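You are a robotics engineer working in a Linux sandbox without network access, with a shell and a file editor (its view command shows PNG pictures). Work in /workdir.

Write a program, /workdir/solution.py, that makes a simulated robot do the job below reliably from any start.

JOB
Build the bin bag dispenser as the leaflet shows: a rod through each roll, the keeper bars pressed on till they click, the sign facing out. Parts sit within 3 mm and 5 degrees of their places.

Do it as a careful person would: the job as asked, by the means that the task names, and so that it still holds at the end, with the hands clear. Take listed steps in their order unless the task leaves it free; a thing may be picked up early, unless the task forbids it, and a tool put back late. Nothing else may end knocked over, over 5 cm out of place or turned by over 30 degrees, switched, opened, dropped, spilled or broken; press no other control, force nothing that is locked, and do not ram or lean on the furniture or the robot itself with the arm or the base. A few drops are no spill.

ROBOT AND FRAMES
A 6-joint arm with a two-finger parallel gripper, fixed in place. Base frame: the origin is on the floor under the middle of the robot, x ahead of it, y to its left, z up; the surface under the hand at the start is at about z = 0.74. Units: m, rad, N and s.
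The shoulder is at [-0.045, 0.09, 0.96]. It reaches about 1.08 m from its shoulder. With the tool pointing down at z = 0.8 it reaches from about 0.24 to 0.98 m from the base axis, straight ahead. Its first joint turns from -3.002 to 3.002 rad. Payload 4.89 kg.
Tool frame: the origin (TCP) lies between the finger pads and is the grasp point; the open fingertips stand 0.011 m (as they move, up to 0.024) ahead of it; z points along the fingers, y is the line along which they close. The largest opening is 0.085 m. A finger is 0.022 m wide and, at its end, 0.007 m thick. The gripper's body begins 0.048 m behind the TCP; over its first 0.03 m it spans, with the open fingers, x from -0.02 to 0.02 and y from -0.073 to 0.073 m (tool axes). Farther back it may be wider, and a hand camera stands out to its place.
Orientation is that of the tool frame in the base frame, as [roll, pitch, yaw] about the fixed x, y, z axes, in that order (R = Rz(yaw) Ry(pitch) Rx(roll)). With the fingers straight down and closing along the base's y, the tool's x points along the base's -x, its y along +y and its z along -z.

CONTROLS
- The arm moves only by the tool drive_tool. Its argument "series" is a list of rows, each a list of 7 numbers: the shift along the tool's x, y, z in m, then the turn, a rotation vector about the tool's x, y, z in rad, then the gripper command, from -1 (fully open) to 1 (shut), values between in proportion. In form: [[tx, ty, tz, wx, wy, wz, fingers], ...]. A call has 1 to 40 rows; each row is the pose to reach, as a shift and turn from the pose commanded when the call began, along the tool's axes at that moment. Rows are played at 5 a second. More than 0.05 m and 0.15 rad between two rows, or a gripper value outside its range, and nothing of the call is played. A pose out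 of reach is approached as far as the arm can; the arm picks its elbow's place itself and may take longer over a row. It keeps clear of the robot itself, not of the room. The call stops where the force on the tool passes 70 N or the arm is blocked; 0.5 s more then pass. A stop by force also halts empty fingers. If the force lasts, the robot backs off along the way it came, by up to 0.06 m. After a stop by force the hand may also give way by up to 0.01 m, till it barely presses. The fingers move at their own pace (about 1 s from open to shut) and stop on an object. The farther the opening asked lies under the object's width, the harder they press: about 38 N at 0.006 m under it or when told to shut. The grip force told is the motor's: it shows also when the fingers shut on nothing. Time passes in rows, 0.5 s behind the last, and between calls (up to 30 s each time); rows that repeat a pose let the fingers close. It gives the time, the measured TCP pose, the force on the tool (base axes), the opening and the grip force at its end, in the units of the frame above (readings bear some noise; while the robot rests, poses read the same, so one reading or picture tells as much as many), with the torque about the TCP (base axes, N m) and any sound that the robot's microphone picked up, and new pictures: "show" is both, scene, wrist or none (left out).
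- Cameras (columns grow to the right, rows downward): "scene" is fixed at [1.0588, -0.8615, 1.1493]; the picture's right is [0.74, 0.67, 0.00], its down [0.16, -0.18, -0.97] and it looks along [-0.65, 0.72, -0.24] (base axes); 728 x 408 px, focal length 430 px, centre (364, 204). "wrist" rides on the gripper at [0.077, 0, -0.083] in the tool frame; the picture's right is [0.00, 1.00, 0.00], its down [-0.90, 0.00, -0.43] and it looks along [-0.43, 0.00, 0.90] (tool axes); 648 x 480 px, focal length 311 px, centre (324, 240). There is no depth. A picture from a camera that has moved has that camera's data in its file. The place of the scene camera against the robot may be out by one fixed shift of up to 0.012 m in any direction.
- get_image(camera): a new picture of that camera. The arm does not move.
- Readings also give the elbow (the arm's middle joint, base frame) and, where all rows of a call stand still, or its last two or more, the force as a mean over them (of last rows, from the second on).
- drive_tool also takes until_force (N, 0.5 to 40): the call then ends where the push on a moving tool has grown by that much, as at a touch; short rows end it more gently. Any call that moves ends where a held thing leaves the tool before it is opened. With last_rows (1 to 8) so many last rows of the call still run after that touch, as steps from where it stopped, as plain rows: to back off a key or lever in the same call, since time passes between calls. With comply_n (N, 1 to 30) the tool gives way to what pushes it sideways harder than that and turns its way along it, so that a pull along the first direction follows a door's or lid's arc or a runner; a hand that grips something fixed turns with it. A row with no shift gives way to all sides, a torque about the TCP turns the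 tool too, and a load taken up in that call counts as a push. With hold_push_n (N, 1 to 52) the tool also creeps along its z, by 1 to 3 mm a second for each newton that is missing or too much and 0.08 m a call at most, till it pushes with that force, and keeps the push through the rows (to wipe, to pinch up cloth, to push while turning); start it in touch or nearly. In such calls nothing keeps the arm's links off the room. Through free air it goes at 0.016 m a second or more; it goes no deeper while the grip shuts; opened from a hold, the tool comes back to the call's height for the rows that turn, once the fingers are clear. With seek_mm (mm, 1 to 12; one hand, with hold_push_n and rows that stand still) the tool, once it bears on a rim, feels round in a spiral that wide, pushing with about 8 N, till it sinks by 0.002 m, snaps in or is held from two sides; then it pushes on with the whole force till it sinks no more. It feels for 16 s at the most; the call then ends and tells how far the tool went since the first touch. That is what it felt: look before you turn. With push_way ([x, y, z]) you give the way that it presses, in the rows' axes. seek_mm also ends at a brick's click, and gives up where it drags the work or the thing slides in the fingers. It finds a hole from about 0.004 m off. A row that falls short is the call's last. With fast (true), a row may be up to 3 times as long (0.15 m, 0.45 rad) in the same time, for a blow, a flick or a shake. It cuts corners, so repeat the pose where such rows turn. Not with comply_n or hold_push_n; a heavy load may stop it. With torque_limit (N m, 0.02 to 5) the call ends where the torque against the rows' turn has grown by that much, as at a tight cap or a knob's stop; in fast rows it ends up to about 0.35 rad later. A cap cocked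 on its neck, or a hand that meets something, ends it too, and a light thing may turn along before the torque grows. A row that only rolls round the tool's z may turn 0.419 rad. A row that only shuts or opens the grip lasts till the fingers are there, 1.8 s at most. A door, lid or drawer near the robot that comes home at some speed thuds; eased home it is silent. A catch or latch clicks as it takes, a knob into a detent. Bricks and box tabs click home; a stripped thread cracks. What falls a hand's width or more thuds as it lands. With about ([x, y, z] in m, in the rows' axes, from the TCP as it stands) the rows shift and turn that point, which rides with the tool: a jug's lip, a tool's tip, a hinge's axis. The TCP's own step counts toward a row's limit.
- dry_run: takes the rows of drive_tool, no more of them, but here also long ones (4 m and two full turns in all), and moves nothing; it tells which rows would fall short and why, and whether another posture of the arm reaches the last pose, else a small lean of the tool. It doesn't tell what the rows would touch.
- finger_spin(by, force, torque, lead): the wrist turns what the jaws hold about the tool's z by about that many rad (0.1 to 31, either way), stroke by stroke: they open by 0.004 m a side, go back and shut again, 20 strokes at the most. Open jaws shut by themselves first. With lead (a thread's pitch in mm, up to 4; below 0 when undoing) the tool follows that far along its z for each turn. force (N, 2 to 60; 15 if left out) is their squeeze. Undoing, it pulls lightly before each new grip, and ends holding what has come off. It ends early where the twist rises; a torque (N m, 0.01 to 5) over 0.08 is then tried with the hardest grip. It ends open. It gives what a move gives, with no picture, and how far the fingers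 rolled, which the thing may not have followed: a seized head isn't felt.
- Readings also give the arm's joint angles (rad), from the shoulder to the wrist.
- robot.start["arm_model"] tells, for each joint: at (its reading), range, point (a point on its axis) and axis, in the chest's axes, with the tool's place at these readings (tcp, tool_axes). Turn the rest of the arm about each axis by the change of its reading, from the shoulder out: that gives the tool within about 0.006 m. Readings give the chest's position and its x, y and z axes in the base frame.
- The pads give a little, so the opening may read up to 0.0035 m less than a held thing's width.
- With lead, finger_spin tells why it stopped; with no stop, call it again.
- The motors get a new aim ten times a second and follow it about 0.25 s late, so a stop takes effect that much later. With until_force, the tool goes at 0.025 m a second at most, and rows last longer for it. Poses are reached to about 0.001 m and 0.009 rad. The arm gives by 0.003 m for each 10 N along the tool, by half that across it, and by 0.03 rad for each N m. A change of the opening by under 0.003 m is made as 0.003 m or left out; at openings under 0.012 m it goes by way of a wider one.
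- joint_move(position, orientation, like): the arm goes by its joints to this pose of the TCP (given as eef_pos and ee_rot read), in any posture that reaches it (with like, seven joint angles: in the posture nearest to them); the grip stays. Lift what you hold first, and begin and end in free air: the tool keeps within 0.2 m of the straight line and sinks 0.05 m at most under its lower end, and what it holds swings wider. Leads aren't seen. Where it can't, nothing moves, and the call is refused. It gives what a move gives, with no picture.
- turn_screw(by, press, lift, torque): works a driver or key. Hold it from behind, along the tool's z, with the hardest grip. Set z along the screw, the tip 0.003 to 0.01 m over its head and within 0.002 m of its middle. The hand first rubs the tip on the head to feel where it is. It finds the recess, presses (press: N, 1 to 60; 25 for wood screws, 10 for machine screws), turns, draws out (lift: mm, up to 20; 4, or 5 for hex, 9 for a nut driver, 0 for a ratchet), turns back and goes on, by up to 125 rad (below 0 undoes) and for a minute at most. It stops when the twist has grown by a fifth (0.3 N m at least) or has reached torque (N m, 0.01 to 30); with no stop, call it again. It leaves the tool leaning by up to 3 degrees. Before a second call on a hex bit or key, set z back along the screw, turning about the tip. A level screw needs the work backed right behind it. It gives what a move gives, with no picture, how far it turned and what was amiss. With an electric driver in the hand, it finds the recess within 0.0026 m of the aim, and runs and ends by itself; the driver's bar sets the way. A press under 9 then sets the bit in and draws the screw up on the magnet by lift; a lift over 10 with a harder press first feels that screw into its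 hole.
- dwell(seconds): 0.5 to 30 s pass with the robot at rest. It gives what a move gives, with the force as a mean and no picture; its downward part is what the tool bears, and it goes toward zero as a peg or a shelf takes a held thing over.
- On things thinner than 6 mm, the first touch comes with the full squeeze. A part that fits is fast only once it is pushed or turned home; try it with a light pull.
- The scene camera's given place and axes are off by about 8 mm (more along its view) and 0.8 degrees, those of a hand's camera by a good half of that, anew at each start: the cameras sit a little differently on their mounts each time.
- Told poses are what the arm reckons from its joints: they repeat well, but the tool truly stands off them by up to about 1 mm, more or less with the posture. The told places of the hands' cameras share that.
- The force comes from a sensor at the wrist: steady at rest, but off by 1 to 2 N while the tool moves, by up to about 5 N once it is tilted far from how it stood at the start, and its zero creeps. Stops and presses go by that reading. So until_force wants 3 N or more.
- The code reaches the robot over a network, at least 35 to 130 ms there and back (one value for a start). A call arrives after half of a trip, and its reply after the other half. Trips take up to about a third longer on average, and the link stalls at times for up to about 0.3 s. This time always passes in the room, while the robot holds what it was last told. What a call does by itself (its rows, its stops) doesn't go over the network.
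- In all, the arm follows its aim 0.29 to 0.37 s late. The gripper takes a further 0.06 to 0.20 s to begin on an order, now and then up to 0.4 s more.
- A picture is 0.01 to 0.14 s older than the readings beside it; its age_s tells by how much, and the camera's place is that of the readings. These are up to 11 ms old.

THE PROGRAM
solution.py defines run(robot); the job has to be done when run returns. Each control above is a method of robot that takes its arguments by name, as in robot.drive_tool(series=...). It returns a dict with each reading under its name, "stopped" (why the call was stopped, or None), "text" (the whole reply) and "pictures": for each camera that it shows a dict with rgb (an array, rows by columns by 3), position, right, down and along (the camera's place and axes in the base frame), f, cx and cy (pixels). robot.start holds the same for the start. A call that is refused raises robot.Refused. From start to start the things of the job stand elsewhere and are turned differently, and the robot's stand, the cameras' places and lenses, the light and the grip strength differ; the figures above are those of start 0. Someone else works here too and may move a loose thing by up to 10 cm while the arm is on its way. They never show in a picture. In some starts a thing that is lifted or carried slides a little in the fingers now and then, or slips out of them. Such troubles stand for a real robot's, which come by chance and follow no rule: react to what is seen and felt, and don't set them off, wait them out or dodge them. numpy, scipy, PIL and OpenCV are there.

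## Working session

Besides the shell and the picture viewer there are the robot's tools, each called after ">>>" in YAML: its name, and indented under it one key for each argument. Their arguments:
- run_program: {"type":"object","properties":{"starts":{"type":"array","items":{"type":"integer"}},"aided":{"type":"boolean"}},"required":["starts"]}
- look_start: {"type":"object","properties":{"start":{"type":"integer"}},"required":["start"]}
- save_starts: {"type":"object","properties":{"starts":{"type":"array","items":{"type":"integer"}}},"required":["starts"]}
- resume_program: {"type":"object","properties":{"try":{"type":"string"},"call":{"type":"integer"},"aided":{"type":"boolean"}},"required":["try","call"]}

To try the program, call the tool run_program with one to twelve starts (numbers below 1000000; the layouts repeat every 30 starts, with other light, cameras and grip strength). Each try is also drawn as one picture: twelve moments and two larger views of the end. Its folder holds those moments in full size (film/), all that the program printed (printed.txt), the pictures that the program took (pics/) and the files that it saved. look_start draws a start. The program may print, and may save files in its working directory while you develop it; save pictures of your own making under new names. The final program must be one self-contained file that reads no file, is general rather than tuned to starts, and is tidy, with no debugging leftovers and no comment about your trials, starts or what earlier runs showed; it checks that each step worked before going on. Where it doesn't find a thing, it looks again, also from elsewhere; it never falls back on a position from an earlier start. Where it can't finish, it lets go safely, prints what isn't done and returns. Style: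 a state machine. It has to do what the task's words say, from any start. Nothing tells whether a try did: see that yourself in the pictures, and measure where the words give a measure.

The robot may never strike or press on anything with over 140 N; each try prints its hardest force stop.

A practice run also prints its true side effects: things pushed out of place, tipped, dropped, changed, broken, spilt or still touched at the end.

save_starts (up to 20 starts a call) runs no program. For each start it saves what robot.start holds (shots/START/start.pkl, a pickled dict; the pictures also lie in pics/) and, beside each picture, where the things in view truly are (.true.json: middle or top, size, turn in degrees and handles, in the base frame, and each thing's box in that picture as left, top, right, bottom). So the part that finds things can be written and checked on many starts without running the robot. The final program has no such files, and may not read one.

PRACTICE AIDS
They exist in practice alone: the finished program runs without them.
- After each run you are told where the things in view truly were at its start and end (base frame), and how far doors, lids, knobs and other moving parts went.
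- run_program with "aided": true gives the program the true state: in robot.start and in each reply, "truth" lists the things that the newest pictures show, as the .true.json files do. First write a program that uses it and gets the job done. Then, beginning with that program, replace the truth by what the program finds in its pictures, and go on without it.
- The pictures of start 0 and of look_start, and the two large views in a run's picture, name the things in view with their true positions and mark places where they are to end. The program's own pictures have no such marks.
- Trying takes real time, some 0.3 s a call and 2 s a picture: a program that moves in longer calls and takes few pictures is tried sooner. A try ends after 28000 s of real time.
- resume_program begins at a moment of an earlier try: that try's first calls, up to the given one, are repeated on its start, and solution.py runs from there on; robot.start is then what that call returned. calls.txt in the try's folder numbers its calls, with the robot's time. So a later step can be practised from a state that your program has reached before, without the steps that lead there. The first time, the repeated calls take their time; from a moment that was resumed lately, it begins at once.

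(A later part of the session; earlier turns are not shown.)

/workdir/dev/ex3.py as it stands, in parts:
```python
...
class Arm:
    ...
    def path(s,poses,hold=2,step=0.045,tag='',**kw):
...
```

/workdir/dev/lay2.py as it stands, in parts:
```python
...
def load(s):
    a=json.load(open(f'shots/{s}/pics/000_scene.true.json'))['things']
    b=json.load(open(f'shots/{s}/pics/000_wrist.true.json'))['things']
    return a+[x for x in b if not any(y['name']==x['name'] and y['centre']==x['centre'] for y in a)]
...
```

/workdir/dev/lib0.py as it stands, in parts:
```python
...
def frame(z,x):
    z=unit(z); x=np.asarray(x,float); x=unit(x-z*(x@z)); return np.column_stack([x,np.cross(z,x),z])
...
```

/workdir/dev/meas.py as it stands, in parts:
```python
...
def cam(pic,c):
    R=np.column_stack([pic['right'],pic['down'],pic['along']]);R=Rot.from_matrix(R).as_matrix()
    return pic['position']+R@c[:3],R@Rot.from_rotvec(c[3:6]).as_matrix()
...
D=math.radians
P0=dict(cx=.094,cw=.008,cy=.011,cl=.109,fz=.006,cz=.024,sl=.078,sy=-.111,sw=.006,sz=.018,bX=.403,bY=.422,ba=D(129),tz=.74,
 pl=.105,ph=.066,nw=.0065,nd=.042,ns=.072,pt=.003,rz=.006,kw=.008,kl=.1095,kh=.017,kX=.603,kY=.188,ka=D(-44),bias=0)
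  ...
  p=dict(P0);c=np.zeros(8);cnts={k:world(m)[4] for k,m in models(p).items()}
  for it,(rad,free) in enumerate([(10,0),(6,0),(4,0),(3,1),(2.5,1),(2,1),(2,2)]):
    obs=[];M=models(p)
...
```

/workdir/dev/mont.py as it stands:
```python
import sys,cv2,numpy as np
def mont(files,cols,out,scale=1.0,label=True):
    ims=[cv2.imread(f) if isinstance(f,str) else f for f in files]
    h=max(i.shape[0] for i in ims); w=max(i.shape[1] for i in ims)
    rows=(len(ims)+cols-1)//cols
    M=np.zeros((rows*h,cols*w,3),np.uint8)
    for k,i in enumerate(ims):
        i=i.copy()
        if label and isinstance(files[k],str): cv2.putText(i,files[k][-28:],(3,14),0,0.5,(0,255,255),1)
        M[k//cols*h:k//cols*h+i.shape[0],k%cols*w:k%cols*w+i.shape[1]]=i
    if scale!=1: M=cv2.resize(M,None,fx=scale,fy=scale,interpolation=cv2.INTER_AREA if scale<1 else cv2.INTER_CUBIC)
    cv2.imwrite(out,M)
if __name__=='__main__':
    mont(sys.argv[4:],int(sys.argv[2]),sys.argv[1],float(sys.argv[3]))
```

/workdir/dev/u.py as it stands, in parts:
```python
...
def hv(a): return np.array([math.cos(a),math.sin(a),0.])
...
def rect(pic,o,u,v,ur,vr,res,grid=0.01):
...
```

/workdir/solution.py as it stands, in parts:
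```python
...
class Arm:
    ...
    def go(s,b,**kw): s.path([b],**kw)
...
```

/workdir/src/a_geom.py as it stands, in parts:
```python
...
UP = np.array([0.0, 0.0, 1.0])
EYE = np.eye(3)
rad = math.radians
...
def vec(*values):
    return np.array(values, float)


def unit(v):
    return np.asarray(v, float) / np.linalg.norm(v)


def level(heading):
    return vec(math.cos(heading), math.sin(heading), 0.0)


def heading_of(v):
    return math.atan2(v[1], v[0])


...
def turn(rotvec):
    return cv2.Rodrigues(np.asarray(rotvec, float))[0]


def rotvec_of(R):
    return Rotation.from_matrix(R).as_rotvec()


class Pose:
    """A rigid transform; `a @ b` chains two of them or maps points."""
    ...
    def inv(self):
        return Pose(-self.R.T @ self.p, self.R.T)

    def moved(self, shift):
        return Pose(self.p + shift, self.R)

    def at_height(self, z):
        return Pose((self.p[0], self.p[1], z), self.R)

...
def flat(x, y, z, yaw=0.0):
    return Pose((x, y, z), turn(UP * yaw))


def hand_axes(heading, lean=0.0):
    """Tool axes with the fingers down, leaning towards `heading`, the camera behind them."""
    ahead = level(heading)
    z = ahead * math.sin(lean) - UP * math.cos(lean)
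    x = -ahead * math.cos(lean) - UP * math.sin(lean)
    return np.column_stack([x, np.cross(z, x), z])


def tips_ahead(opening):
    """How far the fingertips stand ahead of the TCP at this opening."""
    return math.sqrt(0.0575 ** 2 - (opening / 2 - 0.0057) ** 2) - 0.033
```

View /workdir/v/a.png

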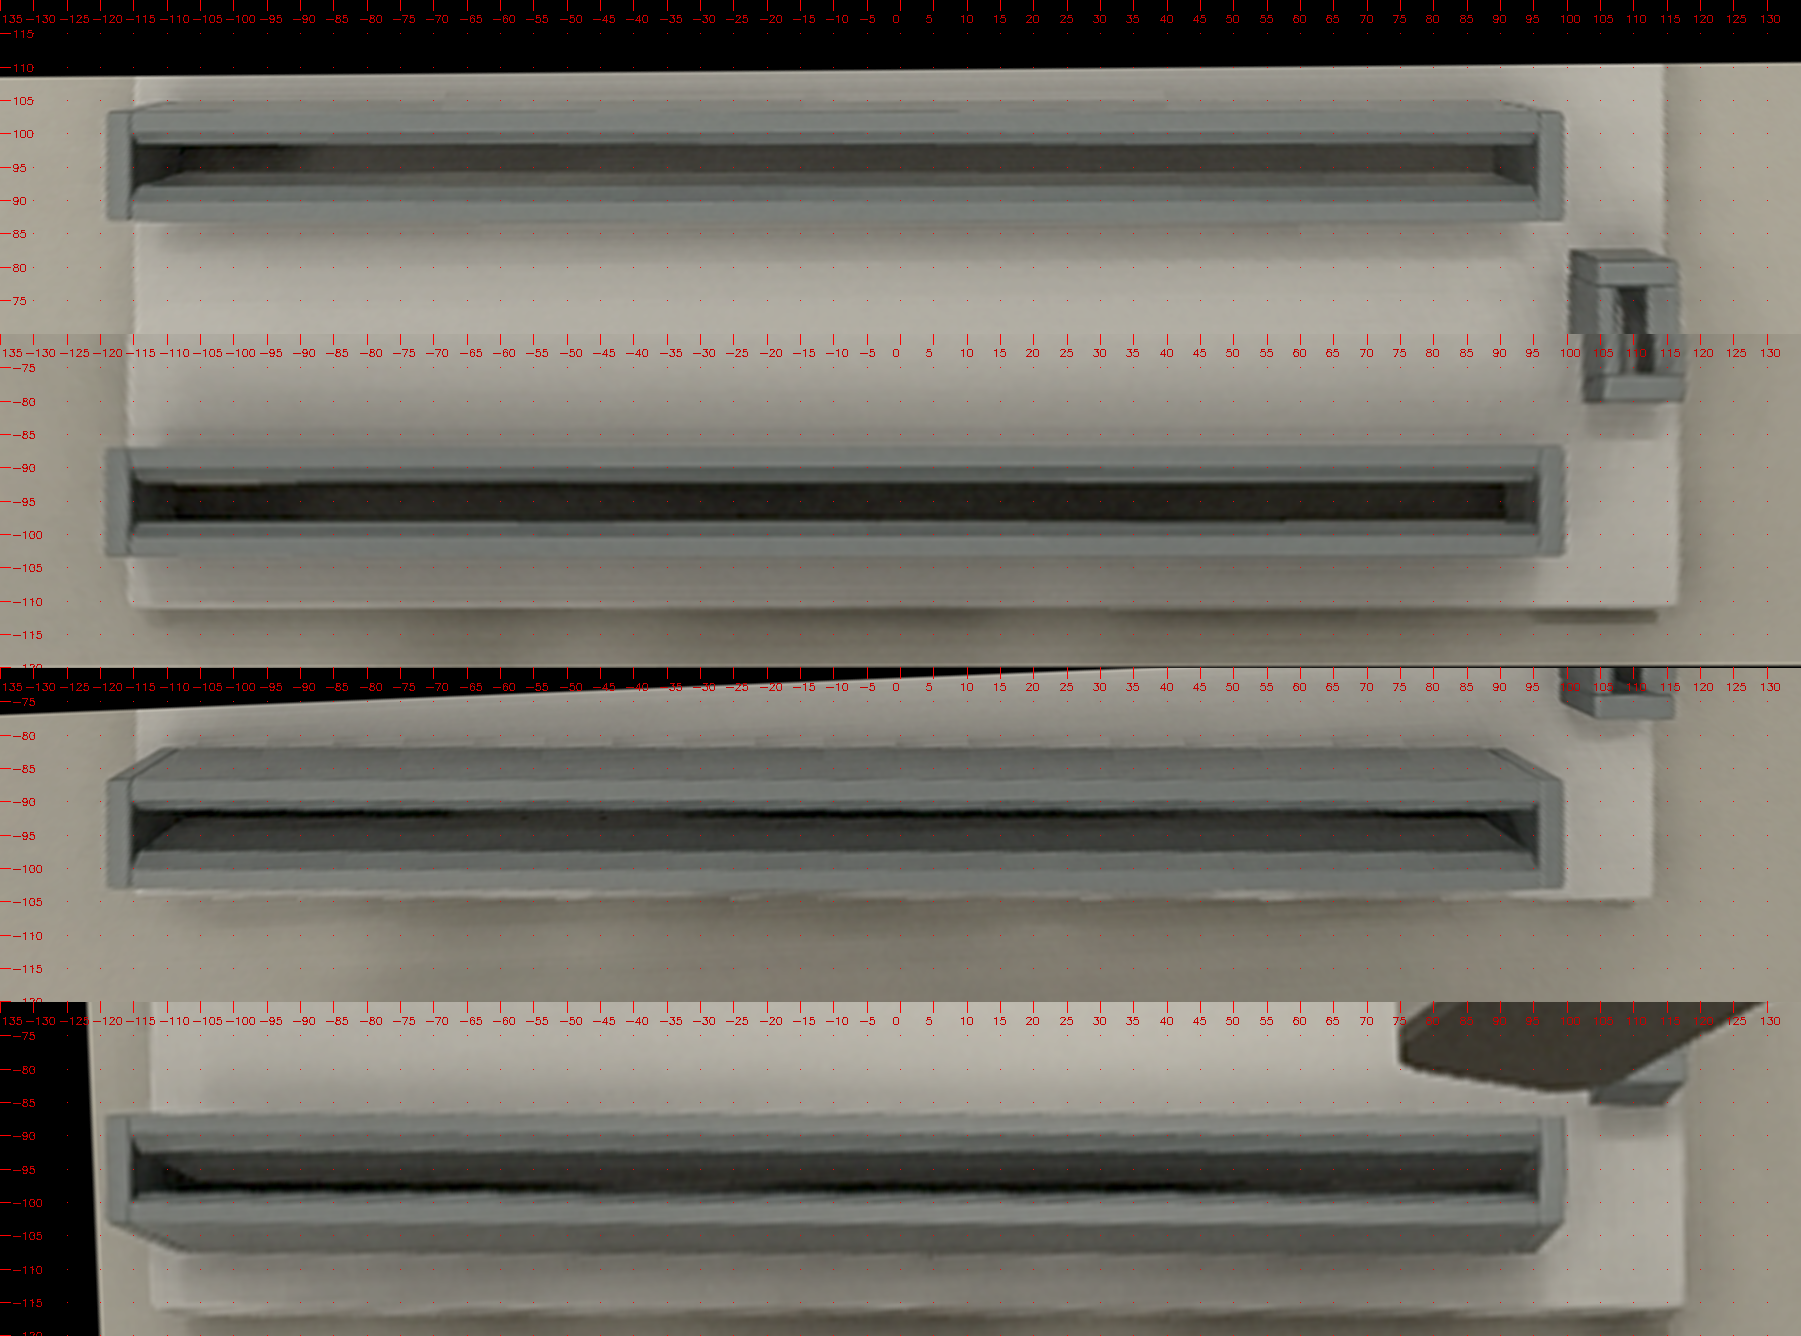

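```bash
cd /workdir; sed -i 's/cl=.109,fz=.006/cl=.1094,fz=.008/; s/cx=.094,cw=.008/cx=.095,cw=.0084/; s/sl=.078,sy=-.111,sw=.006/sl=.0795,sy=-.113,sw=.0064/; s/\[(10,0),(6,0),(4,0),(3,1)/[(10,0),(8,0),(6,0),(5,0),(4,0),(3,1)/; s/it>=5/it>=7/; s/it==5/it==7/' dev/meas.py; python3 dev/meas.py | grep "^{"; python3 - <<'E'
import sys; sys.path.insert(0,'dev')
from u import *
import meas
c,p=pickle.load(open('v/cal0.pkl','rb'))
L=pickle.load(open('runs/004_start0/log.pkl','rb'))
L5=pickle.load(open('runs/005_start0/log.pkl','rb'))
def W(i,L=L):
    pic=dict(L[i]['pictures']['wrist']);o,R=meas.cam(pic,c);pic.update(position=o,right=R[:,0],down=R[:,1],along=R[:,2]);return pic
a=math.radians(-29);Z=np.array([0,0,1.])
o=np.array([0.2245,0.575,0.7625])
r=0.0003
i1=rect(W(13),o,hv(a),hv(a+math.pi/2),(-.07,.07),(-.125,.125),r)
i2=rect(W(14),o*[1,1,0]+[0,0,.7405]-0.072*hv(a+math.pi/2),hv(a),Z,(-.07,.07),(-.01,.035),r)
a2=math.radians(-48)
o2=np.array([0.5305,0.252,0.7405])
i3=rect(W(-2,L5),o2-0.06*hv(a2+math.pi/2),hv(a2),Z,(-.07,.07),(-.01,.045),r)
i4=rect(W(15),[0.3185,0.759,0.9045],hv(a),hv(a+math.pi/2),(-.035,.035),(-.035,.035),r/2,0.005)
i4=cv2.resize(i4,(i3.shape[1],i3.shape[1]))
i5=rect(W(-1,L5),o2+[0,0,.02],hv(a2),hv(a2+math.pi/2),(-.07,.07),(-.09,.09),r)
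a3=math.radians(-49.19)
i6=rect(W(6),np.array([0.5354,0.2558,0.7465])+0.043*hv(a3),-hv(a3+math.pi/2),Z,(-.085,.085),(-.01,.045),r)
mont([i1,np.vstack([i2,i3,i4]),np.vstack([i5,cv2.resize(i6,(i5.shape[1],152))])],3,'v/a.png')
E
```

```text
{'bX': 404.65, 'bY': 422.5, 'ba': 128.8, '1X': 506.01, '1Y': 289.86, '1a': -49.14, '2X': 535.41, '2Y': 255.75, '2a': -49.19, 'kX': 603.72, 'kY': 187.45, 'ka': -44.09, 'cx': 95.02, 'cw': 8.34, 'cl': 109.44, 'fz': 8.19, 'sl': 79.54, 'sy': -113.15, 'sw': 6.34, 'sz': 18.0, 'nw': 6.49, 'nd': 42.05, 'ns': 72.11, 'bias': -1.94, 'tz': 740.61, 'kw': 7.91, 'kh': 16.36, 'pt': 3.02}
{'bX': 404.66, 'bY': 422.48, 'ba': 128.8, '1X': 506.01, '1Y': 289.85, '1a': -49.14, '2X': 535.41, '2Y': 255.75, '2a': -49.19, 'kX': 603.62, 'kY': 187.37, 'ka': -44.09, 'cx': 95.03, 'cw': 8.3, 'cl': 109.39, 'fz': 8.24, 'sl': 79.45, 'sy': -113.12, 'sw': 6.26, 'sz': 17.78, 'nw': 6.58, 'nd': 41.81, 'ns': 72.09, 'bias': -0.4, 'tz': 740.7, 'kw': 7.82, 'kh': 16.27, 'pt': 2.96, 'cz': 23.68, 'ph': 65.77, 'pl': 104.83, 'kl': 109.07}
```

View /workdir/v/a.png

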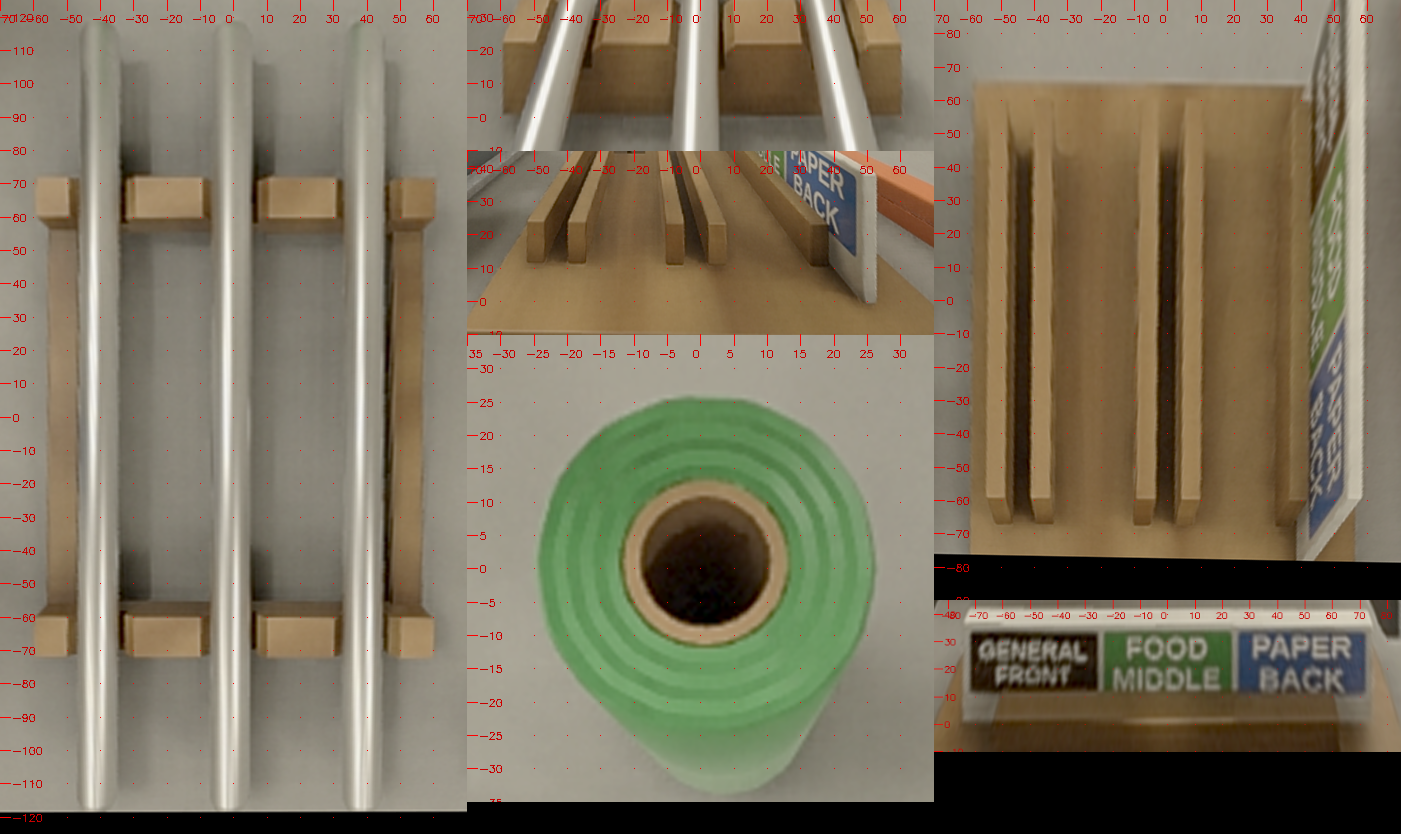

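```bash
cd /workdir; cat > src/b_shapes.py <<'E'

# ---------------------------------------------------------------- what the parts look like

NOTHING, PALE, SLATE, WOOD, ORANGE, STEEL, WHITE, BLUE, GREEN, BLACK, BORE, PRINT = range(12)

# Typical colour of each paint, with the table's grey at 1.
COLOURS = np.array([[1.0, 1.0, 1.0], [1.0, 1.0, 1.0], [0.42, 0.48, 0.55], [0.80, 0.55, 0.28],
                    [1.30, 0.62, 0.28], [1.05, 1.05, 1.05], [1.35, 1.35, 1.30], [0.20, 0.50, 1.00],
                    [0.32, 0.78, 0.30], [0.16, 0.16, 0.17], [0.15, 0.09, 0.05], [1.0, 1.0, 1.0]])

TABLE_Z = 0.74
FLOOR = 0.008            # thickness of the base
CHANNEL_X = 0.095        # the side plates stand this far from the base's middle
CHANNEL_TOP = 0.024
SIGN_SLOT_Y = -0.124
SIGN_SLOT_TOP = 0.018
PLATE_H = 0.066
NOTCH_PITCH = 0.072
NOTCH_FLOOR = 0.042
SIGN_H = 0.036
KEEPER_H = 0.0165
KEEPER_SKIRT = 0.008     # how far a keeper bar sinks over its plate
ROD_R, ROD_HALF = 0.006, 0.118
ROLL_R, ROLL_HALF, BORE_R = 0.0256, 0.082, 0.0095
RACK_FLOOR, RACK_PITCH, RIB_TOP, RIB_OUT = 0.006, 0.045, 0.020, 0.0094
REST_PITCH, REST_ROD_Z = 0.040, 0.020
ROD_Z = FLOOR + NOTCH_FLOOR + ROD_R
ROLL_SAG = BORE_R - ROD_R


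class Solid:
    """A convex outline (anticlockwise, in the two axes after `axis`) drawn out along `axis`."""

    def __init__(self, outline, axis, lo, hi, paint):
        def lift(q, w):
            return np.roll(np.column_stack([np.full(len(q), float(w)), q]), axis, axis=1)

        outline = np.array(outline, float)
        side = np.roll(outline, -1, axis=0) - outline
        side /= np.linalg.norm(side, axis=1, keepdims=True)
        normals = lift(side[:, ::-1] * (1, -1), 0)
        low, high, along = lift(outline, lo), lift(outline, hi), EYE[axis]
        self.paint = paint
        self.corners = np.vstack([low, high])
        self.normals = np.vstack([normals, along, -along])
        self.offsets = np.r_[(normals * low).sum(1), hi, -lo]
        self.edges = []
        for i, normal in enumerate(normals):
            j = (i + 1) % len(normals)
            self.edges += [(low[i], low[j], normal, -along), (high[i], high[j], normal, along),
                           (low[i], high[i], normals[i - 1], normal)]

    def entry(self, origin, rays):
        """Distance along each ray at which it enters; infinite where it misses."""
        rate = rays @ self.normals.T
        rate[np.abs(rate) < 1e-12] = 1e-12
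        t = (self.offsets - origin @ self.normals.T) / rate
        enter = np.where(rate < 0, t, -np.inf).max(1)
        leave = np.where(rate > 0, t, np.inf).min(1)
        return np.where((enter < leave) & (enter > 0), enter, np.inf)

    def gap(self, points):
        return (points @ self.normals.T - self.offsets).max(1)


def box(x, y, z, paint):
    (x0, x1), (y0, y1) = sorted(x), sorted(y)
    return Solid([(x0, y0), (x1, y0), (x1, y1), (x0, y1)], 2, *z, paint)


def barrel(radius, lo, hi, paint, sides, axis=1):
    angles = 2 * np.pi * (np.arange(sides) + 0.5) / sides
    return Solid(radius * np.column_stack([np.cos(angles), np.sin(angles)]), axis, lo, hi, paint)


def span(half, middle=0.0):
    return middle - half, middle + half


class Shape:
    """Solids, with sample points along their edges. Long parts lie along their y axis."""

    def __init__(self, solids):
        self.solids = solids
        self.corners = np.vstack([s.corners for s in solids])
        self.middle = (self.corners.min(0) + self.corners.max(0)) / 2
        self.radius = np.linalg.norm(self.corners - self.middle, axis=1).max()
        rows = []
        for solid in solids:
            for a, b, face1, face2 in solid.edges:
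                length = np.linalg.norm(b - a)
                if length < 0.0017:
                    continue
                count = 1 if length < 0.0035 else max(3, int(length / (0.003 if length < 0.04 else 0.006)))
                trim = min(0.0012 / length, 0.3)
                for s in trim + (1 - 2 * trim) * (np.arange(count) + 0.5) / count:
                    rows.append(np.r_[a + s * (b - a), (b - a) / length, face1, face2, solid.paint])
        rows = np.array(rows)
        self.points, self.tangents, self.face1, self.face2 = (rows[:, i:i + 3] for i in (0, 3, 6, 9))
        self.paints = rows[:, 12].astype(int)


def base_shape():
    solids = [box(span(0.112), span(0.124, -0.010), (0, FLOOR), PALE),
              box(span(0.0795), span(0.0063, SIGN_SLOT_Y), (FLOOR, SIGN_SLOT_TOP), SLATE)]
    solids += [box(span(0.0083, x), span(0.1094), (FLOOR, CHANNEL_TOP), SLATE) for x in span(CHANNEL_X)]
    return Shape(solids)


def plate_shape():
    half, foot, bevel, notch = 0.105, 0.002, 0.003, 0.0065
    body = [(foot - half, 0), (half - foot, 0), (half, foot), (half, NOTCH_FLOOR), (-half, NOTCH_FLOOR), (-half, foot)]
    cuts = [-half] + [y + s * notch for y in (-NOTCH_PITCH, 0, NOTCH_PITCH) for s in (-1, 1)] + [half]
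    teeth = [[(a, NOTCH_FLOOR), (b, NOTCH_FLOOR), (b, PLATE_H - bevel), (b - bevel, PLATE_H),
              (a + bevel, PLATE_H), (a, PLATE_H - bevel)] for a, b in zip(cuts[::2], cuts[1::2])]
    return Shape([Solid(outline, 0, *span(0.003), SLATE) for outline in [body] + teeth])


def sign_shape():
    """The print is on the side towards -x."""
    return Shape([box(span(0.002), span(0.075), (0, SIGN_H), WHITE),
                  box((-0.00205, -0.002), span(0.0725), (0.002, SIGN_H - 0.002), PRINT)])


def rack_shape():
    solids = [box(span(0.063), span(0.085), (0, RACK_FLOOR), WOOD)]
    for x, slot in ((-RACK_PITCH, 0.0034), (0.0, 0.0034), (RACK_PITCH, 0.0024)):
        solids += [box((x + s * slot, x + s * (slot + 0.006)), span(0.06), (RACK_FLOOR, RIB_TOP), WOOD)
                   for s in (-1, 1)]
    return Shape(solids)


def rest_shape():
    solids = [box((0.05 * s, 0.06 * s), span(0.06), (0, 0.006), WOOD) for s in (-1, 1)]
    for y in span(0.066):
        solids.append(box(span(0.06), span(0.006, y), (0, REST_ROD_Z - ROD_R), WOOD))
        solids += [box((a * s, b * s), span(0.006, y), (REST_ROD_Z - ROD_R, 0.022), WOOD)
                   for a, b in ((0.007, 0.033), (0.047, 0.06)) for s in (-1, 1)]
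    return Shape(solids)


def roll_shape(paint):
    return Shape([barrel(ROLL_R, *span(ROLL_HALF), paint, 28),
                  barrel(0.0124, *span(ROLL_HALF + 1e-4), WOOD, 20),
                  barrel(BORE_R, *span(ROLL_HALF + 2e-4), BORE, 20)])


def leaflet_shape():
    """A board on a wedge-shaped stand; its lower edge runs along x, and it leans back along y."""
    return Shape([Solid([(0, 0), (0.193, 0), (0.193, 0.265)], 0, *span(0.21), PRINT)])


def hand_solids(opening):
    """Fingers, links, body and camera in the tool frame."""
    tip, inner = tips_ahead(opening), opening / 2
    finger = [(inner, tip), (inner, tip - 0.057), (inner + 0.031, tip - 0.057), (inner + 0.031, tip - 0.047),
              (inner + 0.008, tip)]
    links = [(0.004, -0.095), (0.07, -0.095), (max(0.058, inner + 0.031), -0.065), (inner + 0.031, tip - 0.047),
             (inner + 0.002, tip - 0.04), (0.004, -0.075)]
    solids = []
    for outline, half in ((finger, 0.0125), (links, 0.02)):
        solids.append(Solid(outline, 0, *span(half), PRINT))
        solids.append(Solid([(-y, z) for y, z in reversed(outline)], 0, *span(half), PRINT))
    solids.append(box(span(0.02), span(0.03), (-0.078, -0.052), PRINT))
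    solids.append(barrel(0.042, -0.24, -0.078, PRINT, 12, axis=2))
    solids.append(box((0.04, 0.102), span(0.022), (-0.122, -0.082), PRINT))
    return solids


class Part:
    def __init__(self, name, shape, pose=None):
        self.name, self.shape, self.pose = name, shape, pose

    @property
    def axis(self):
        return self.pose.R[:, 1]


def cast(parts, origin, rays):
    """Distance to, and paint of, what each ray meets first."""
    depth, paint = np.full(len(rays), np.inf), np.full(len(rays), NOTHING)
    origin = np.broadcast_to(origin, rays.shape)
    for part in parts:
        start, way = part.pose.inv() @ origin, rays @ part.pose.R
        near = np.flatnonzero(np.linalg.norm(np.cross(part.shape.middle - start, way), axis=1) < part.shape.radius)
        for solid in part.shape.solids if len(near) else ():
            t = solid.entry(start[near], way[near])
            first = t < depth[near]
            depth[near[first]], paint[near[first]] = t[first], solid.paint
    return depth, paint

E
cat > src/c_vision.py <<'E'

# ---------------------------------------------------------------- seeing

def between(value, lo, hi, soft):
    return np.clip((value - lo) / soft + 0.5, 0, 1) * np.clip((hi - value) / soft + 0.5, 0, 1)


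class Camera:
    """The hand camera: how it really sits against its told place, and the table's grey in it."""

    def __init__(self):
        self.error = Pose()
        self.grey = None


class View:
    """One picture of the hand camera."""

    def __init__(self, picture, tool, opening, camera):
        axes = np.column_stack([picture[k] for k in ("right", "down", "along")])
        self.told = Pose(picture["position"], Rotation.from_matrix(axes).as_matrix())
        self.f, self.centre = picture["f"], vec(picture["cx"], picture["cy"]) - 0.5
        self.camera, self.tool = camera, tool
        rgb = cv2.GaussianBlur(np.asarray(picture["rgb"], np.float32), (0, 0), 0.7)
        self.clear = self.beside_hand(rgb.shape[:2], opening)
        self.rgb = rgb / self.table_grey(rgb)
        self.maps = {}

    @property
    def pose(self):
        return self.told @ self.camera.error

    def project(self, points):
        local = self.pose.inv() @ points
        depth = np.maximum(local[..., 2], 1e-3)
        return local[..., :2] / depth[..., None] * self.f + self.centre, depth

    def rays(self, pixels):
        local = np.column_stack([(pixels - self.centre) / self.f, np.ones(len(pixels))])
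        return (local / np.linalg.norm(local, axis=1, keepdims=True)) @ self.pose.R.T

    def beside_hand(self, size, opening):
        hand = np.zeros(size, np.uint8)
        for solid in hand_solids(opening)[:5]:
            pixels, _ = self.project(self.tool @ solid.corners)
            cv2.fillConvexPoly(hand, cv2.convexHull(np.clip(pixels, -4000, 4000).astype(np.int32)), 1)
        reach = 41 if self.camera.grey is None else 9
        clear = 1 - cv2.dilate(hand, np.ones((reach, reach), np.uint8))
        clear[:4] = clear[-4:] = clear[:, :4] = clear[:, -4:] = 0
        return clear

    def table_grey(self, rgb):
        pixels = rgb[::4, ::4][self.clear[::4, ::4] > 0] + 1
        light = pixels.mean(1)
        pixels = pixels[light > 0.55 * np.percentile(light, 85)]
        tint = np.log(pixels[:, [0, 2]] / pixels[:, 1:2])
        if self.camera.grey is None:
            counts, a, b = np.histogram2d(*tint.T, bins=60, range=[(-0.3, 0.3), (-0.4, 0.2)])
            i, j = np.unravel_index(cv2.GaussianBlur(counts, (0, 0), 1.5).argmax(), counts.shape)
            usual = vec(a[i], b[j]) + 0.005
        else:
            usual = np.log(self.camera.grey[[0, 2]] / self.camera.grey[1])
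        off = np.linalg.norm(tint - usual, axis=1)
        return np.median(pixels[off <= max(0.05, np.percentile(off, 5))], axis=0).astype(np.float32)

    def likeness(self, paint):
        """How much each pixel looks like this paint, from 0 to 1."""
        if not self.maps:
            r, g, b = (cv2.GaussianBlur(self.rgb, (0, 0), 0.7) + 0.03).transpose(2, 0, 1)
            light, red, blue = (r + g + b) / 3, np.log(r / g), np.log(b / g)
            self.maps = {
                PALE: between(light, 0.62, 9, 0.15) * between(red, -0.1, 0.12, 0.08) * between(blue, -0.15, 0.15, 0.1),
                WHITE: between(light, 0.7, 9, 0.2) * between(red, -0.1, 0.14, 0.08) * between(blue, -0.22, 0.1, 0.1),
                SLATE: between(light, 0.04, 0.78, 0.1) * between(red, -0.4, 0.03, 0.08) * between(blue, -0.05, 0.38, 0.08),
                WOOD: between(light, 0.08, 1.3, 0.05) * between(red, 0.17, 0.6, 0.08) * between(blue, -1.2, -0.22, 0.1),
                ORANGE: between(light, 0.25, 9, 0.1) * between(red, 0.52, 9, 0.14) * between(blue, -9, -0.2, 0.1),
                BLUE: between(red, -9, -0.2, 0.1) * between(blue, 0.32, 9, 0.12),
                GREEN: between(red, -9, -0.25, 0.1) * between(blue, -9, -0.2, 0.1),
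                BLACK: between(light, -1, 0.45, 0.15) * between(red, -0.15, 0.18, 0.1) * between(blue, -0.2, 0.2, 0.1),
                BORE: between(light, -1, 0.45, 0.15) * between(red, -0.1, 9, 0.1)}
            self.maps[NOTHING] = self.maps[STEEL] = self.maps[PALE]
        return self.maps[paint]

    def sample(self, image, pixels):
        """Values of an image of this view at pixels given as rows of points."""
        pixels = pixels.astype(np.float32)
        return cv2.remap(image, pixels[..., 0], pixels[..., 1], cv2.INTER_LINEAR)

    def outline(self, part, scene):
        """Edge points of a part at which this view should show a change of paint."""
        shape, pose, eye = part.shape, part.pose, self.pose.p
        sight = pose.inv() @ eye - shape.points
        front1, front2 = (shape.face1 * sight).sum(1) > 0, (shape.face2 * sight).sum(1) > 0
        index = np.flatnonzero(front1 != front2)
        points = pose @ shape.points[index]
        pixels, depth = self.project(points)
        along = self.project(points + 1e-3 * shape.tangents[index] @ pose.R.T)[0] - pixels
        stretch = np.linalg.norm(along, axis=1) + 1e-9
        along /= stretch[:, None]
        across = along[:, ::-1] * (1, -1)
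        keep = (depth > 0.03) & (stretch > 0.2e-3 * self.f / depth) & (self.sample(self.clear, pixels[None])[0] > 0)
        index, points, pixels, along, across = (a[keep] for a in (index, points, pixels, along, across))
        distance = np.linalg.norm(points - eye, axis=1)
        (d1, p1), (d2, p2) = (cast(scene, eye, self.rays(pixels + s * across)) for s in (-0.8, 0.8))
        own = shape.paints[index]
        keep = (p1 != p2) & (p1 != PRINT) & (p2 != PRINT) & ((p1 == own) | (p2 == own))
        keep &= np.minimum(d1, d2) > distance - 0.012
        keep &= np.abs(np.where(p1 == own, d1, d2) - distance) < 0.012
        change = COLOURS[p2] - COLOURS[p1]
        change -= change.mean(1, keepdims=True) * np.where((p1 == WOOD) | (p2 == WOOD), 0.6, 0.3)[:, None]
        size = np.linalg.norm(change, axis=1)
        keep &= size > 0.1
        outward = np.where(p1 == own, 1.0, -1.0)[:, None]
        return (points[keep], pixels[keep], along[keep], (across * outward)[keep],
                (change * outward)[keep] / size[keep, None])

    def edges(self, part, scene, reach):
        """Outline points, their outward normals in the picture, and how far out each edge is seen."""
        points, pixels, along, across, change = self.outline(part, scene)
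        if not len(points):
            return points, across, np.zeros(0), np.zeros(0)
        steps = np.arange(-reach - 1.0, reach + 1.01, 0.5)
        line = pixels[:, None] + steps[None, :, None] * across[:, None]
        profile = sum(self.sample(self.rgb, line + s * along[:, None]) for s in (-1, 0, 1)) / 3
        slope = ((profile[:, 2:] - profile[:, :-2]) * change[:, None]).sum(2)
        a, b, c, steps = slope[:, :-2], slope[:, 1:-1], slope[:, 2:], steps[2:-2]
        merit = np.where((b >= a) & (b > c), b, 0) * (1 - 0.5 * (steps / reach) ** 2)
        pick = np.arange(len(points)), merit.argmax(1)
        shift = steps[pick[1]] + 0.25 * ((a - c) / np.minimum(a - 2 * b + c, -1e-6))[pick].clip(-1, 1)
        return points, across, shift, np.clip((merit[pick] - 0.02) / 0.04, 0, 1)


class Freedom:
    """Parts that move as one, the motions open to them and how far each is expected to go.

    `spread` has six entries: shifts along, then turns about, the axes of `frame`.
    """

    def __init__(self, parts, spread, frame=None):
        self.parts, self.spread = parts, np.array(spread, float)
        self.frame = frame or parts[0].pose
        self.free = np.flatnonzero(self.spread)
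        self.moved = np.zeros(6)

    def rates(self, points, pull):
        arm = points - self.frame.p
        return np.hstack([pull @ self.frame.R, np.cross(arm, pull) @ self.frame.R])

    def step(self, change):
        self.moved += change
        new = self.frame @ Pose(change[:3], turn(change[3:]))
        for part in self.parts:
            part.pose = new @ self.frame.inv() @ part.pose
        self.frame = new


ON_TABLE = (0.01, 0.01, 0.0, 0.0, 0.0, 0.1)
WIDE, NARROW = (9, 7, 5, 4, 3, 2.5), (5, 4, 3, 2.5)


def fit(views, scene, freedoms, reaches=NARROW, calibrate=False):
    """Move parts (and, to calibrate, the camera and the table's height) till outlines lie on seen edges."""
    camera = views[0].camera
    ends = np.cumsum([0] + [len(f.free) for f in freedoms])
    spread = np.concatenate([f.spread[f.free] for f in freedoms] + [[0.3]])
    if calibrate:
        spread = np.r_[spread, [0.005] * 3, [0.008] * 3, 0.003]
    for reach in reaches:
        blocks = []
        for view in views:
            eye = view.pose
            for k, freedom in enumerate(freedoms):
                for part in freedom.parts:
                    points, across, shift, trust = view.edges(part, scene, reach)
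                    local = eye.inv() @ points
                    slant = -(across * local[:, :2]).sum(1) / local[:, 2]
                    pull = np.column_stack([across, slant]) * view.f / local[:, 2:]
                    rates = np.zeros((len(points), len(spread)))
                    rates[:, ends[k]:ends[k + 1]] = freedom.rates(points, pull @ eye.R.T)[:, freedom.free]
                    rates[:, ends[-1]] = 1
                    if calibrate:
                        rates[:, -7:] = np.column_stack([-pull, -np.cross(local, pull), pull @ eye.R[2]])
                    blocks.append((rates, shift, trust))
        rates, shift, trust = (np.concatenate(b) for b in zip(*blocks))
        gone = np.zeros(len(spread))
        gone[:ends[-1]] = np.concatenate([f.moved[f.free] for f in freedoms])
        change = np.zeros(len(spread))
        for scale in (reach, reach / 2, reach / 4, reach / 6, reach / 6):
            weight = trust / (1 + ((shift - rates @ change) / scale) ** 2)
            normal = (rates.T * weight) @ rates + np.diag(spread ** -2)
            change = np.linalg.solve(normal, rates.T @ (weight * shift) - gone / spread ** 2)
        for k, freedom in enumerate(freedoms):
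            step = np.zeros(6)
            step[freedom.free] = change[ends[k]:ends[k + 1]]
            freedom.step(step)
        if calibrate:
            camera.error = camera.error @ Pose(change[-7:-4], turn(change[-4:-1]))
            for part in scene:
                part.pose = part.pose.moved(UP * change[-1])
            for freedom in freedoms:
                freedom.frame = freedom.frame.moved(UP * change[-1])


def support(views, scene, part):
    """The share of a part's outline that the views confirm, and the same for its ends alone."""
    hits, endwise = [], []
    for view in views:
        points, across, shift, trust = view.edges(part, scene, 3)
        hits.append((trust > 0.3) & (np.abs(shift) < 1.3))
        way = view.project(points + 1e-3 * part.axis)[0] - view.project(points)[0]
        endwise.append(np.abs((way * across).sum(1)) > 0.6 * np.linalg.norm(way, axis=1))
    hits, endwise = np.concatenate(hits), np.concatenate(endwise)
    return hits.sum() / max(len(hits), 12), hits[endwise].sum() / max(endwise.sum(), 3)


def search(views, parts, centre, reach, yaws, count=3):
    """Where on the table the parts, moved as one, match the pictures' colours best.

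    Returns (score, motion) pairs, the best first; a motion maps present poses to the found ones.
    """
    cell = 0.004
    pivot = parts[0].pose.at_height(0).p
    corners = np.vstack([p.pose @ p.shape.corners for p in parts])
    size = int(np.linalg.norm(corners[:, :2] - pivot[:2], axis=1).max() / cell) + 4
    line = np.arange(-size, size + 0.1, 0.5) * cell
    spots = np.stack(np.meshgrid(line, line), -1).reshape(-1, 2)
    depth, paint = cast(parts, np.column_stack([spots + pivot[:2], np.full(len(spots), 2.0)]),
                        np.tile(-UP, (len(spots), 1)))
    covered = (paint != NOTHING).reshape(len(line), -1).astype(np.uint8)
    rim = cv2.dilate(covered, np.ones((13, 13), np.uint8)) > cv2.dilate(covered, np.ones((3, 3), np.uint8))
    height = np.where(paint == NOTHING, corners[:, 2].min(), 2.0 - depth)
    use = ((paint != NOTHING) | rim.ravel()) & (paint != STEEL) & (paint != PRINT)
    spots, paint, height = spots[use], paint[use], height[use]

    line = np.arange(-size - int(reach / cell), size + int(reach / cell) + 1) * cell
    ground = np.stack(np.meshgrid(line + centre[0], line + centre[1]), -1)
    layers = []
    tiers = np.round(height / 0.01).astype(int)
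    for kind, tier in sorted(set(zip(paint, tiers))):
        members = (paint == kind) & (tiers == tier)
        if members.sum() < 0.05 * (paint == kind).sum():
            continue
        plane = np.dstack([ground, np.full(ground.shape[:2], height[members].mean())])
        total, seen = 0.0, 0.2
        for view in views:
            pixels, _ = view.project(plane)
            clear = view.sample(view.clear, pixels)
            total, seen = total + view.sample(view.likeness(kind), pixels) * clear, seen + clear
        layers.append((kind, spots[members], (total / seen).astype(np.float32)))

    kinds = {kind for kind, _, _ in layers}
    best, best_yaw = 0.0, 0.0
    for yaw in yaws:
        sums, counts = dict.fromkeys(kinds, 0.0), dict.fromkeys(kinds, 0)
        for kind, members, image in layers:
            cells = np.round(members @ turn(UP * yaw)[:2, :2].T / cell).astype(int).clip(-size, size) + size
            stamp = np.zeros((2 * size + 1, 2 * size + 1), np.float32)
            np.add.at(stamp, (cells[:, 1], cells[:, 0]), 1)
            sums[kind] = sums[kind] + cv2.matchTemplate(image, stamp, cv2.TM_CCORR)
            counts[kind] += len(members)
        score = np.prod([np.maximum(sums[k] / counts[k], 0) for k in kinds], axis=0) ** (1 / len(kinds))
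        best_yaw, best = np.where(score > best, yaw, best_yaw), np.maximum(score, best)

    found = []
    for _ in range(count):
        i, j = np.unravel_index(best.argmax(), best.shape)
        x, y = ground[i + size, j + size]
        found.append((float(best[i, j]), flat(x, y, 0, best_yaw[i, j]) @ Pose(-pivot)))
        best[max(i - 6, 0):i + 7, max(j - 6, 0):j + 7] = 0
    return found

E
cat > src/d_arm.py <<'E'

# ---------------------------------------------------------------- the arm

class Kinematics:
    """Joint angles and link places of the arm in its elbow-up posture."""

    UPPER, FORE, SIDE, WRIST, TOOL = 0.425, 0.392, 0.134, 0.1, 0.242
    ROLL_LIMIT = 2.97

    def __init__(self, start):
        self.origin = vec(*start["chest position"]) + start["arm_model"]["point"][0]

    def solve(self, pose):
        """Returns the last joint's angle, the reach to spare and the points along the links."""
        z = pose.R[:, 2]
        wrist = pose.p - self.TOOL * z - self.origin
        swing = heading_of(wrist) - math.asin(min(1.0, self.SIDE / max(math.hypot(*wrist[:2]), 1e-6)))
        out, side = level(swing), level(swing + math.pi / 2)
        link = unit(np.cross(z, side))
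        roll = math.atan2(np.cross(-link, pose.R[:, 0]) @ z, -link @ pose.R[:, 0])
        fore_end = wrist - self.WRIST * link - self.SIDE * side
        reach = np.linalg.norm(fore_end)
        spare = min(self.UPPER + self.FORE - 0.012 - reach, reach - 0.18, fore_end @ out - 0.05,
                    0.9 - abs(z @ side))
        lift = math.atan2(fore_end[2], fore_end @ out) + math.acos(
            min(1.0, (reach ** 2 + self.UPPER ** 2 - self.FORE ** 2) / (2 * reach * self.UPPER)))
        elbow = self.UPPER * (out * math.cos(lift) + UP * math.sin(lift))
        joints = [elbow, fore_end - 0.05 * side, wrist - self.WRIST * link, wrist + 0.02 * link, wrist + 0.08 * z]
        return roll, spare, np.array(joints) + self.origin

    def reaches(self, pose, margin=0.0):
        roll, spare, _ = self.solve(pose)
        return spare > margin and abs(roll) < self.ROLL_LIMIT - 3 * margin

    def with_roll(self, p, z, roll):
        """The pose at `p` that points along `z` with the last joint at `roll`."""
        x = unit(np.cross(level(heading_of(p) + math.pi / 2), z) + 1e-9)
        pose = Pose(p, np.column_stack([x, np.cross(z, x), z]))
        return pose @ Pose(R=turn(UP * (roll - self.solve(pose)[0])))


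class Arm:
    """Drives the tool through poses given in the base frame."""

    FULL_OPENING = 0.085

    def __init__(self, robot):
        self.robot, self.reading = robot, robot.start
        self.kinematics, self.camera = Kinematics(robot.start), Camera()
        self.fingers = -1.0
        self.mount = self.pose.inv() @ self.view().told

    @property
    def pose(self):
        return Pose(self.reading["eef_pos"], Rotation.from_euler("xyz", self.reading["ee_rot"]).as_matrix())

    @property
    def opening(self):
        return self.reading["opening"]

    def view(self):
        """The picture of the last call, or a new one."""
        picture = (self.reading.get("pictures") or {}).get("wrist")
        if picture is None:
            picture = self.robot.get_image(camera="wrist")["pictures"]["wrist"]
        return View(picture, self.pose, self.opening, self.camera)

    def set_fingers(self, opening):
        self.fingers = float(np.clip(1 - 2 * opening / self.FULL_OPENING, -1, 1))

    def grip(self, opening, **options):
        self.set_fingers(opening)
        self.reading = self.robot.drive_tool(series=[[0.0] * 6 + [self.fingers]], **options)

    def between(self, a, b, step):
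        """Poses from a to b; a long turn goes the way round that the last joint allows."""
        roll_a, roll_b = self.kinematics.solve(a)[0], self.kinematics.solve(b)[0]
        swing = rotvec_of(a.R.T @ b.R)

        def direct(s):
            return Pose(a.p + s * (b.p - a.p), a.R @ turn(s * swing))

        def by_joint(s):
            z = unit(a.R[:, 2] + s * (b.R[:, 2] - a.R[:, 2]))
            return self.kinematics.with_roll(a.p + s * (b.p - a.p), z, roll_a + s * (roll_b - roll_a))

        way = by_joint if np.linalg.norm(swing) > 0.6 or abs(roll_b - roll_a) > 2.5 else direct
        count = max(1, math.ceil(np.linalg.norm(b.p - a.p) / step), math.ceil(np.linalg.norm(swing) / 0.14))
        while True:
            poses = [a] + [way(k / count) for k in range(1, count)] + [b]
            if all(np.linalg.norm(rotvec_of(p.R.T @ q.R)) < 0.145 for p, q in zip(poses, poses[1:])):
                return poses[1:]
            count += 1

    def follow(self, poses, settle=1, show="none", **options):
        """Plays the poses as rows; tells whether all of them were played."""
        poses = poses + poses[-1:] * settle
        origin = self.pose
        while poses:
            now, poses = poses[:40], poses[40:]
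            rows = [[*map(float, q.p), *map(float, rotvec_of(q.R)), self.fingers]
                    for q in (origin.inv() @ pose for pose in now)]
            self.reading = self.robot.drive_tool(series=rows, show="none" if poses else show, **options)
            if self.reading["stopped"] or any(key.startswith("out of reach") for key in self.reading):
                return False
            origin = now[-1]
        return True

    def move(self, *goals, step=0.045, **options):
        poses = [self.pose]
        for goal in goals:
            poses += self.between(poses[-1], goal, step)
        return self.follow(poses[1:], **options)

    def shift(self, by, **options):
        return self.move(self.pose.moved(by), **options)

E
cat > dev/ex4.py <<'E'
import pickle
def run(robot):
    arm=Arm(robot); log=[]
    K=arm.kinematics
    print(K.solve(arm.pose), robot.start['joint angles'],robot.start['elbow'],arm.mount.p)
    def shot(tag):
        log.append(dict(arm.reading,tag=tag)); print(tag,K.solve(arm.pose)[:2],arm.reading['joint angles'],arm.reading['stopped'])
    arm.move(arm.pose.at_height(1.15),settle=0)
    for az in (18,45,72):
        arm.move(Pose(level(rad(az))*0.60+UP*1.17,hand_axes(rad(45+(az-45)*0.5),0.05)),settle=2,show='wrist'); shot('survey')
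    T={}
    for l in log+[robot.start]:
        for t in l['truth']: T.setdefault(t['name'],t)
    b=vec(*T['dispenser base']['centre'])
    h=heading_of(b)
    for dh,lean,z in ((1.4,0.0,1.0),(0,-0.15,0.98),(-1.4,0.15,1.0)):
        R=hand_axes(h+dh,lean); eye=R@arm.mount.R; ray=eye@unit(vec(0,-0.22,1))
        cp=b-ray*((z+0.08-b[2])/-ray[2])
        arm.move(Pose(cp-R@arm.mount.p,R),settle=2,show='wrist'); shot('calib')
    pickle.dump(log,open('log.pkl','wb'))
E
cat src/a_geom.py src/b_shapes.py src/c_vision.py src/d_arm.py dev/ex4.py > solution.py; python3 -c "
import solution,pickle
class R: start=pickle.load(open('shots/0/start.pkl','rb'))
a=solution.Arm(R);print(a.kinematics.solve(a.pose),R.start['joint angles'],R.start['elbow'],a.mount.p)"
```

```text
(0.8603623355419856, np.float64(0.23633345693426966), array([[0.09162079, 0.03661223, 1.38232901],
       [0.38257033, 0.29779392, 1.32491397],
       [0.24315493, 0.41787449, 1.32491397],
       [0.32146832, 0.50879755, 1.32501657],
       [0.30857606, 0.4935962 , 1.24499965]])) [0.859, 0.113, 0.0, 1.604, 1.717, 1.573, 0.86] [0.086, 0.0409, 1.3822] [ 0.07623327  0.0003052  -0.08355283]
```

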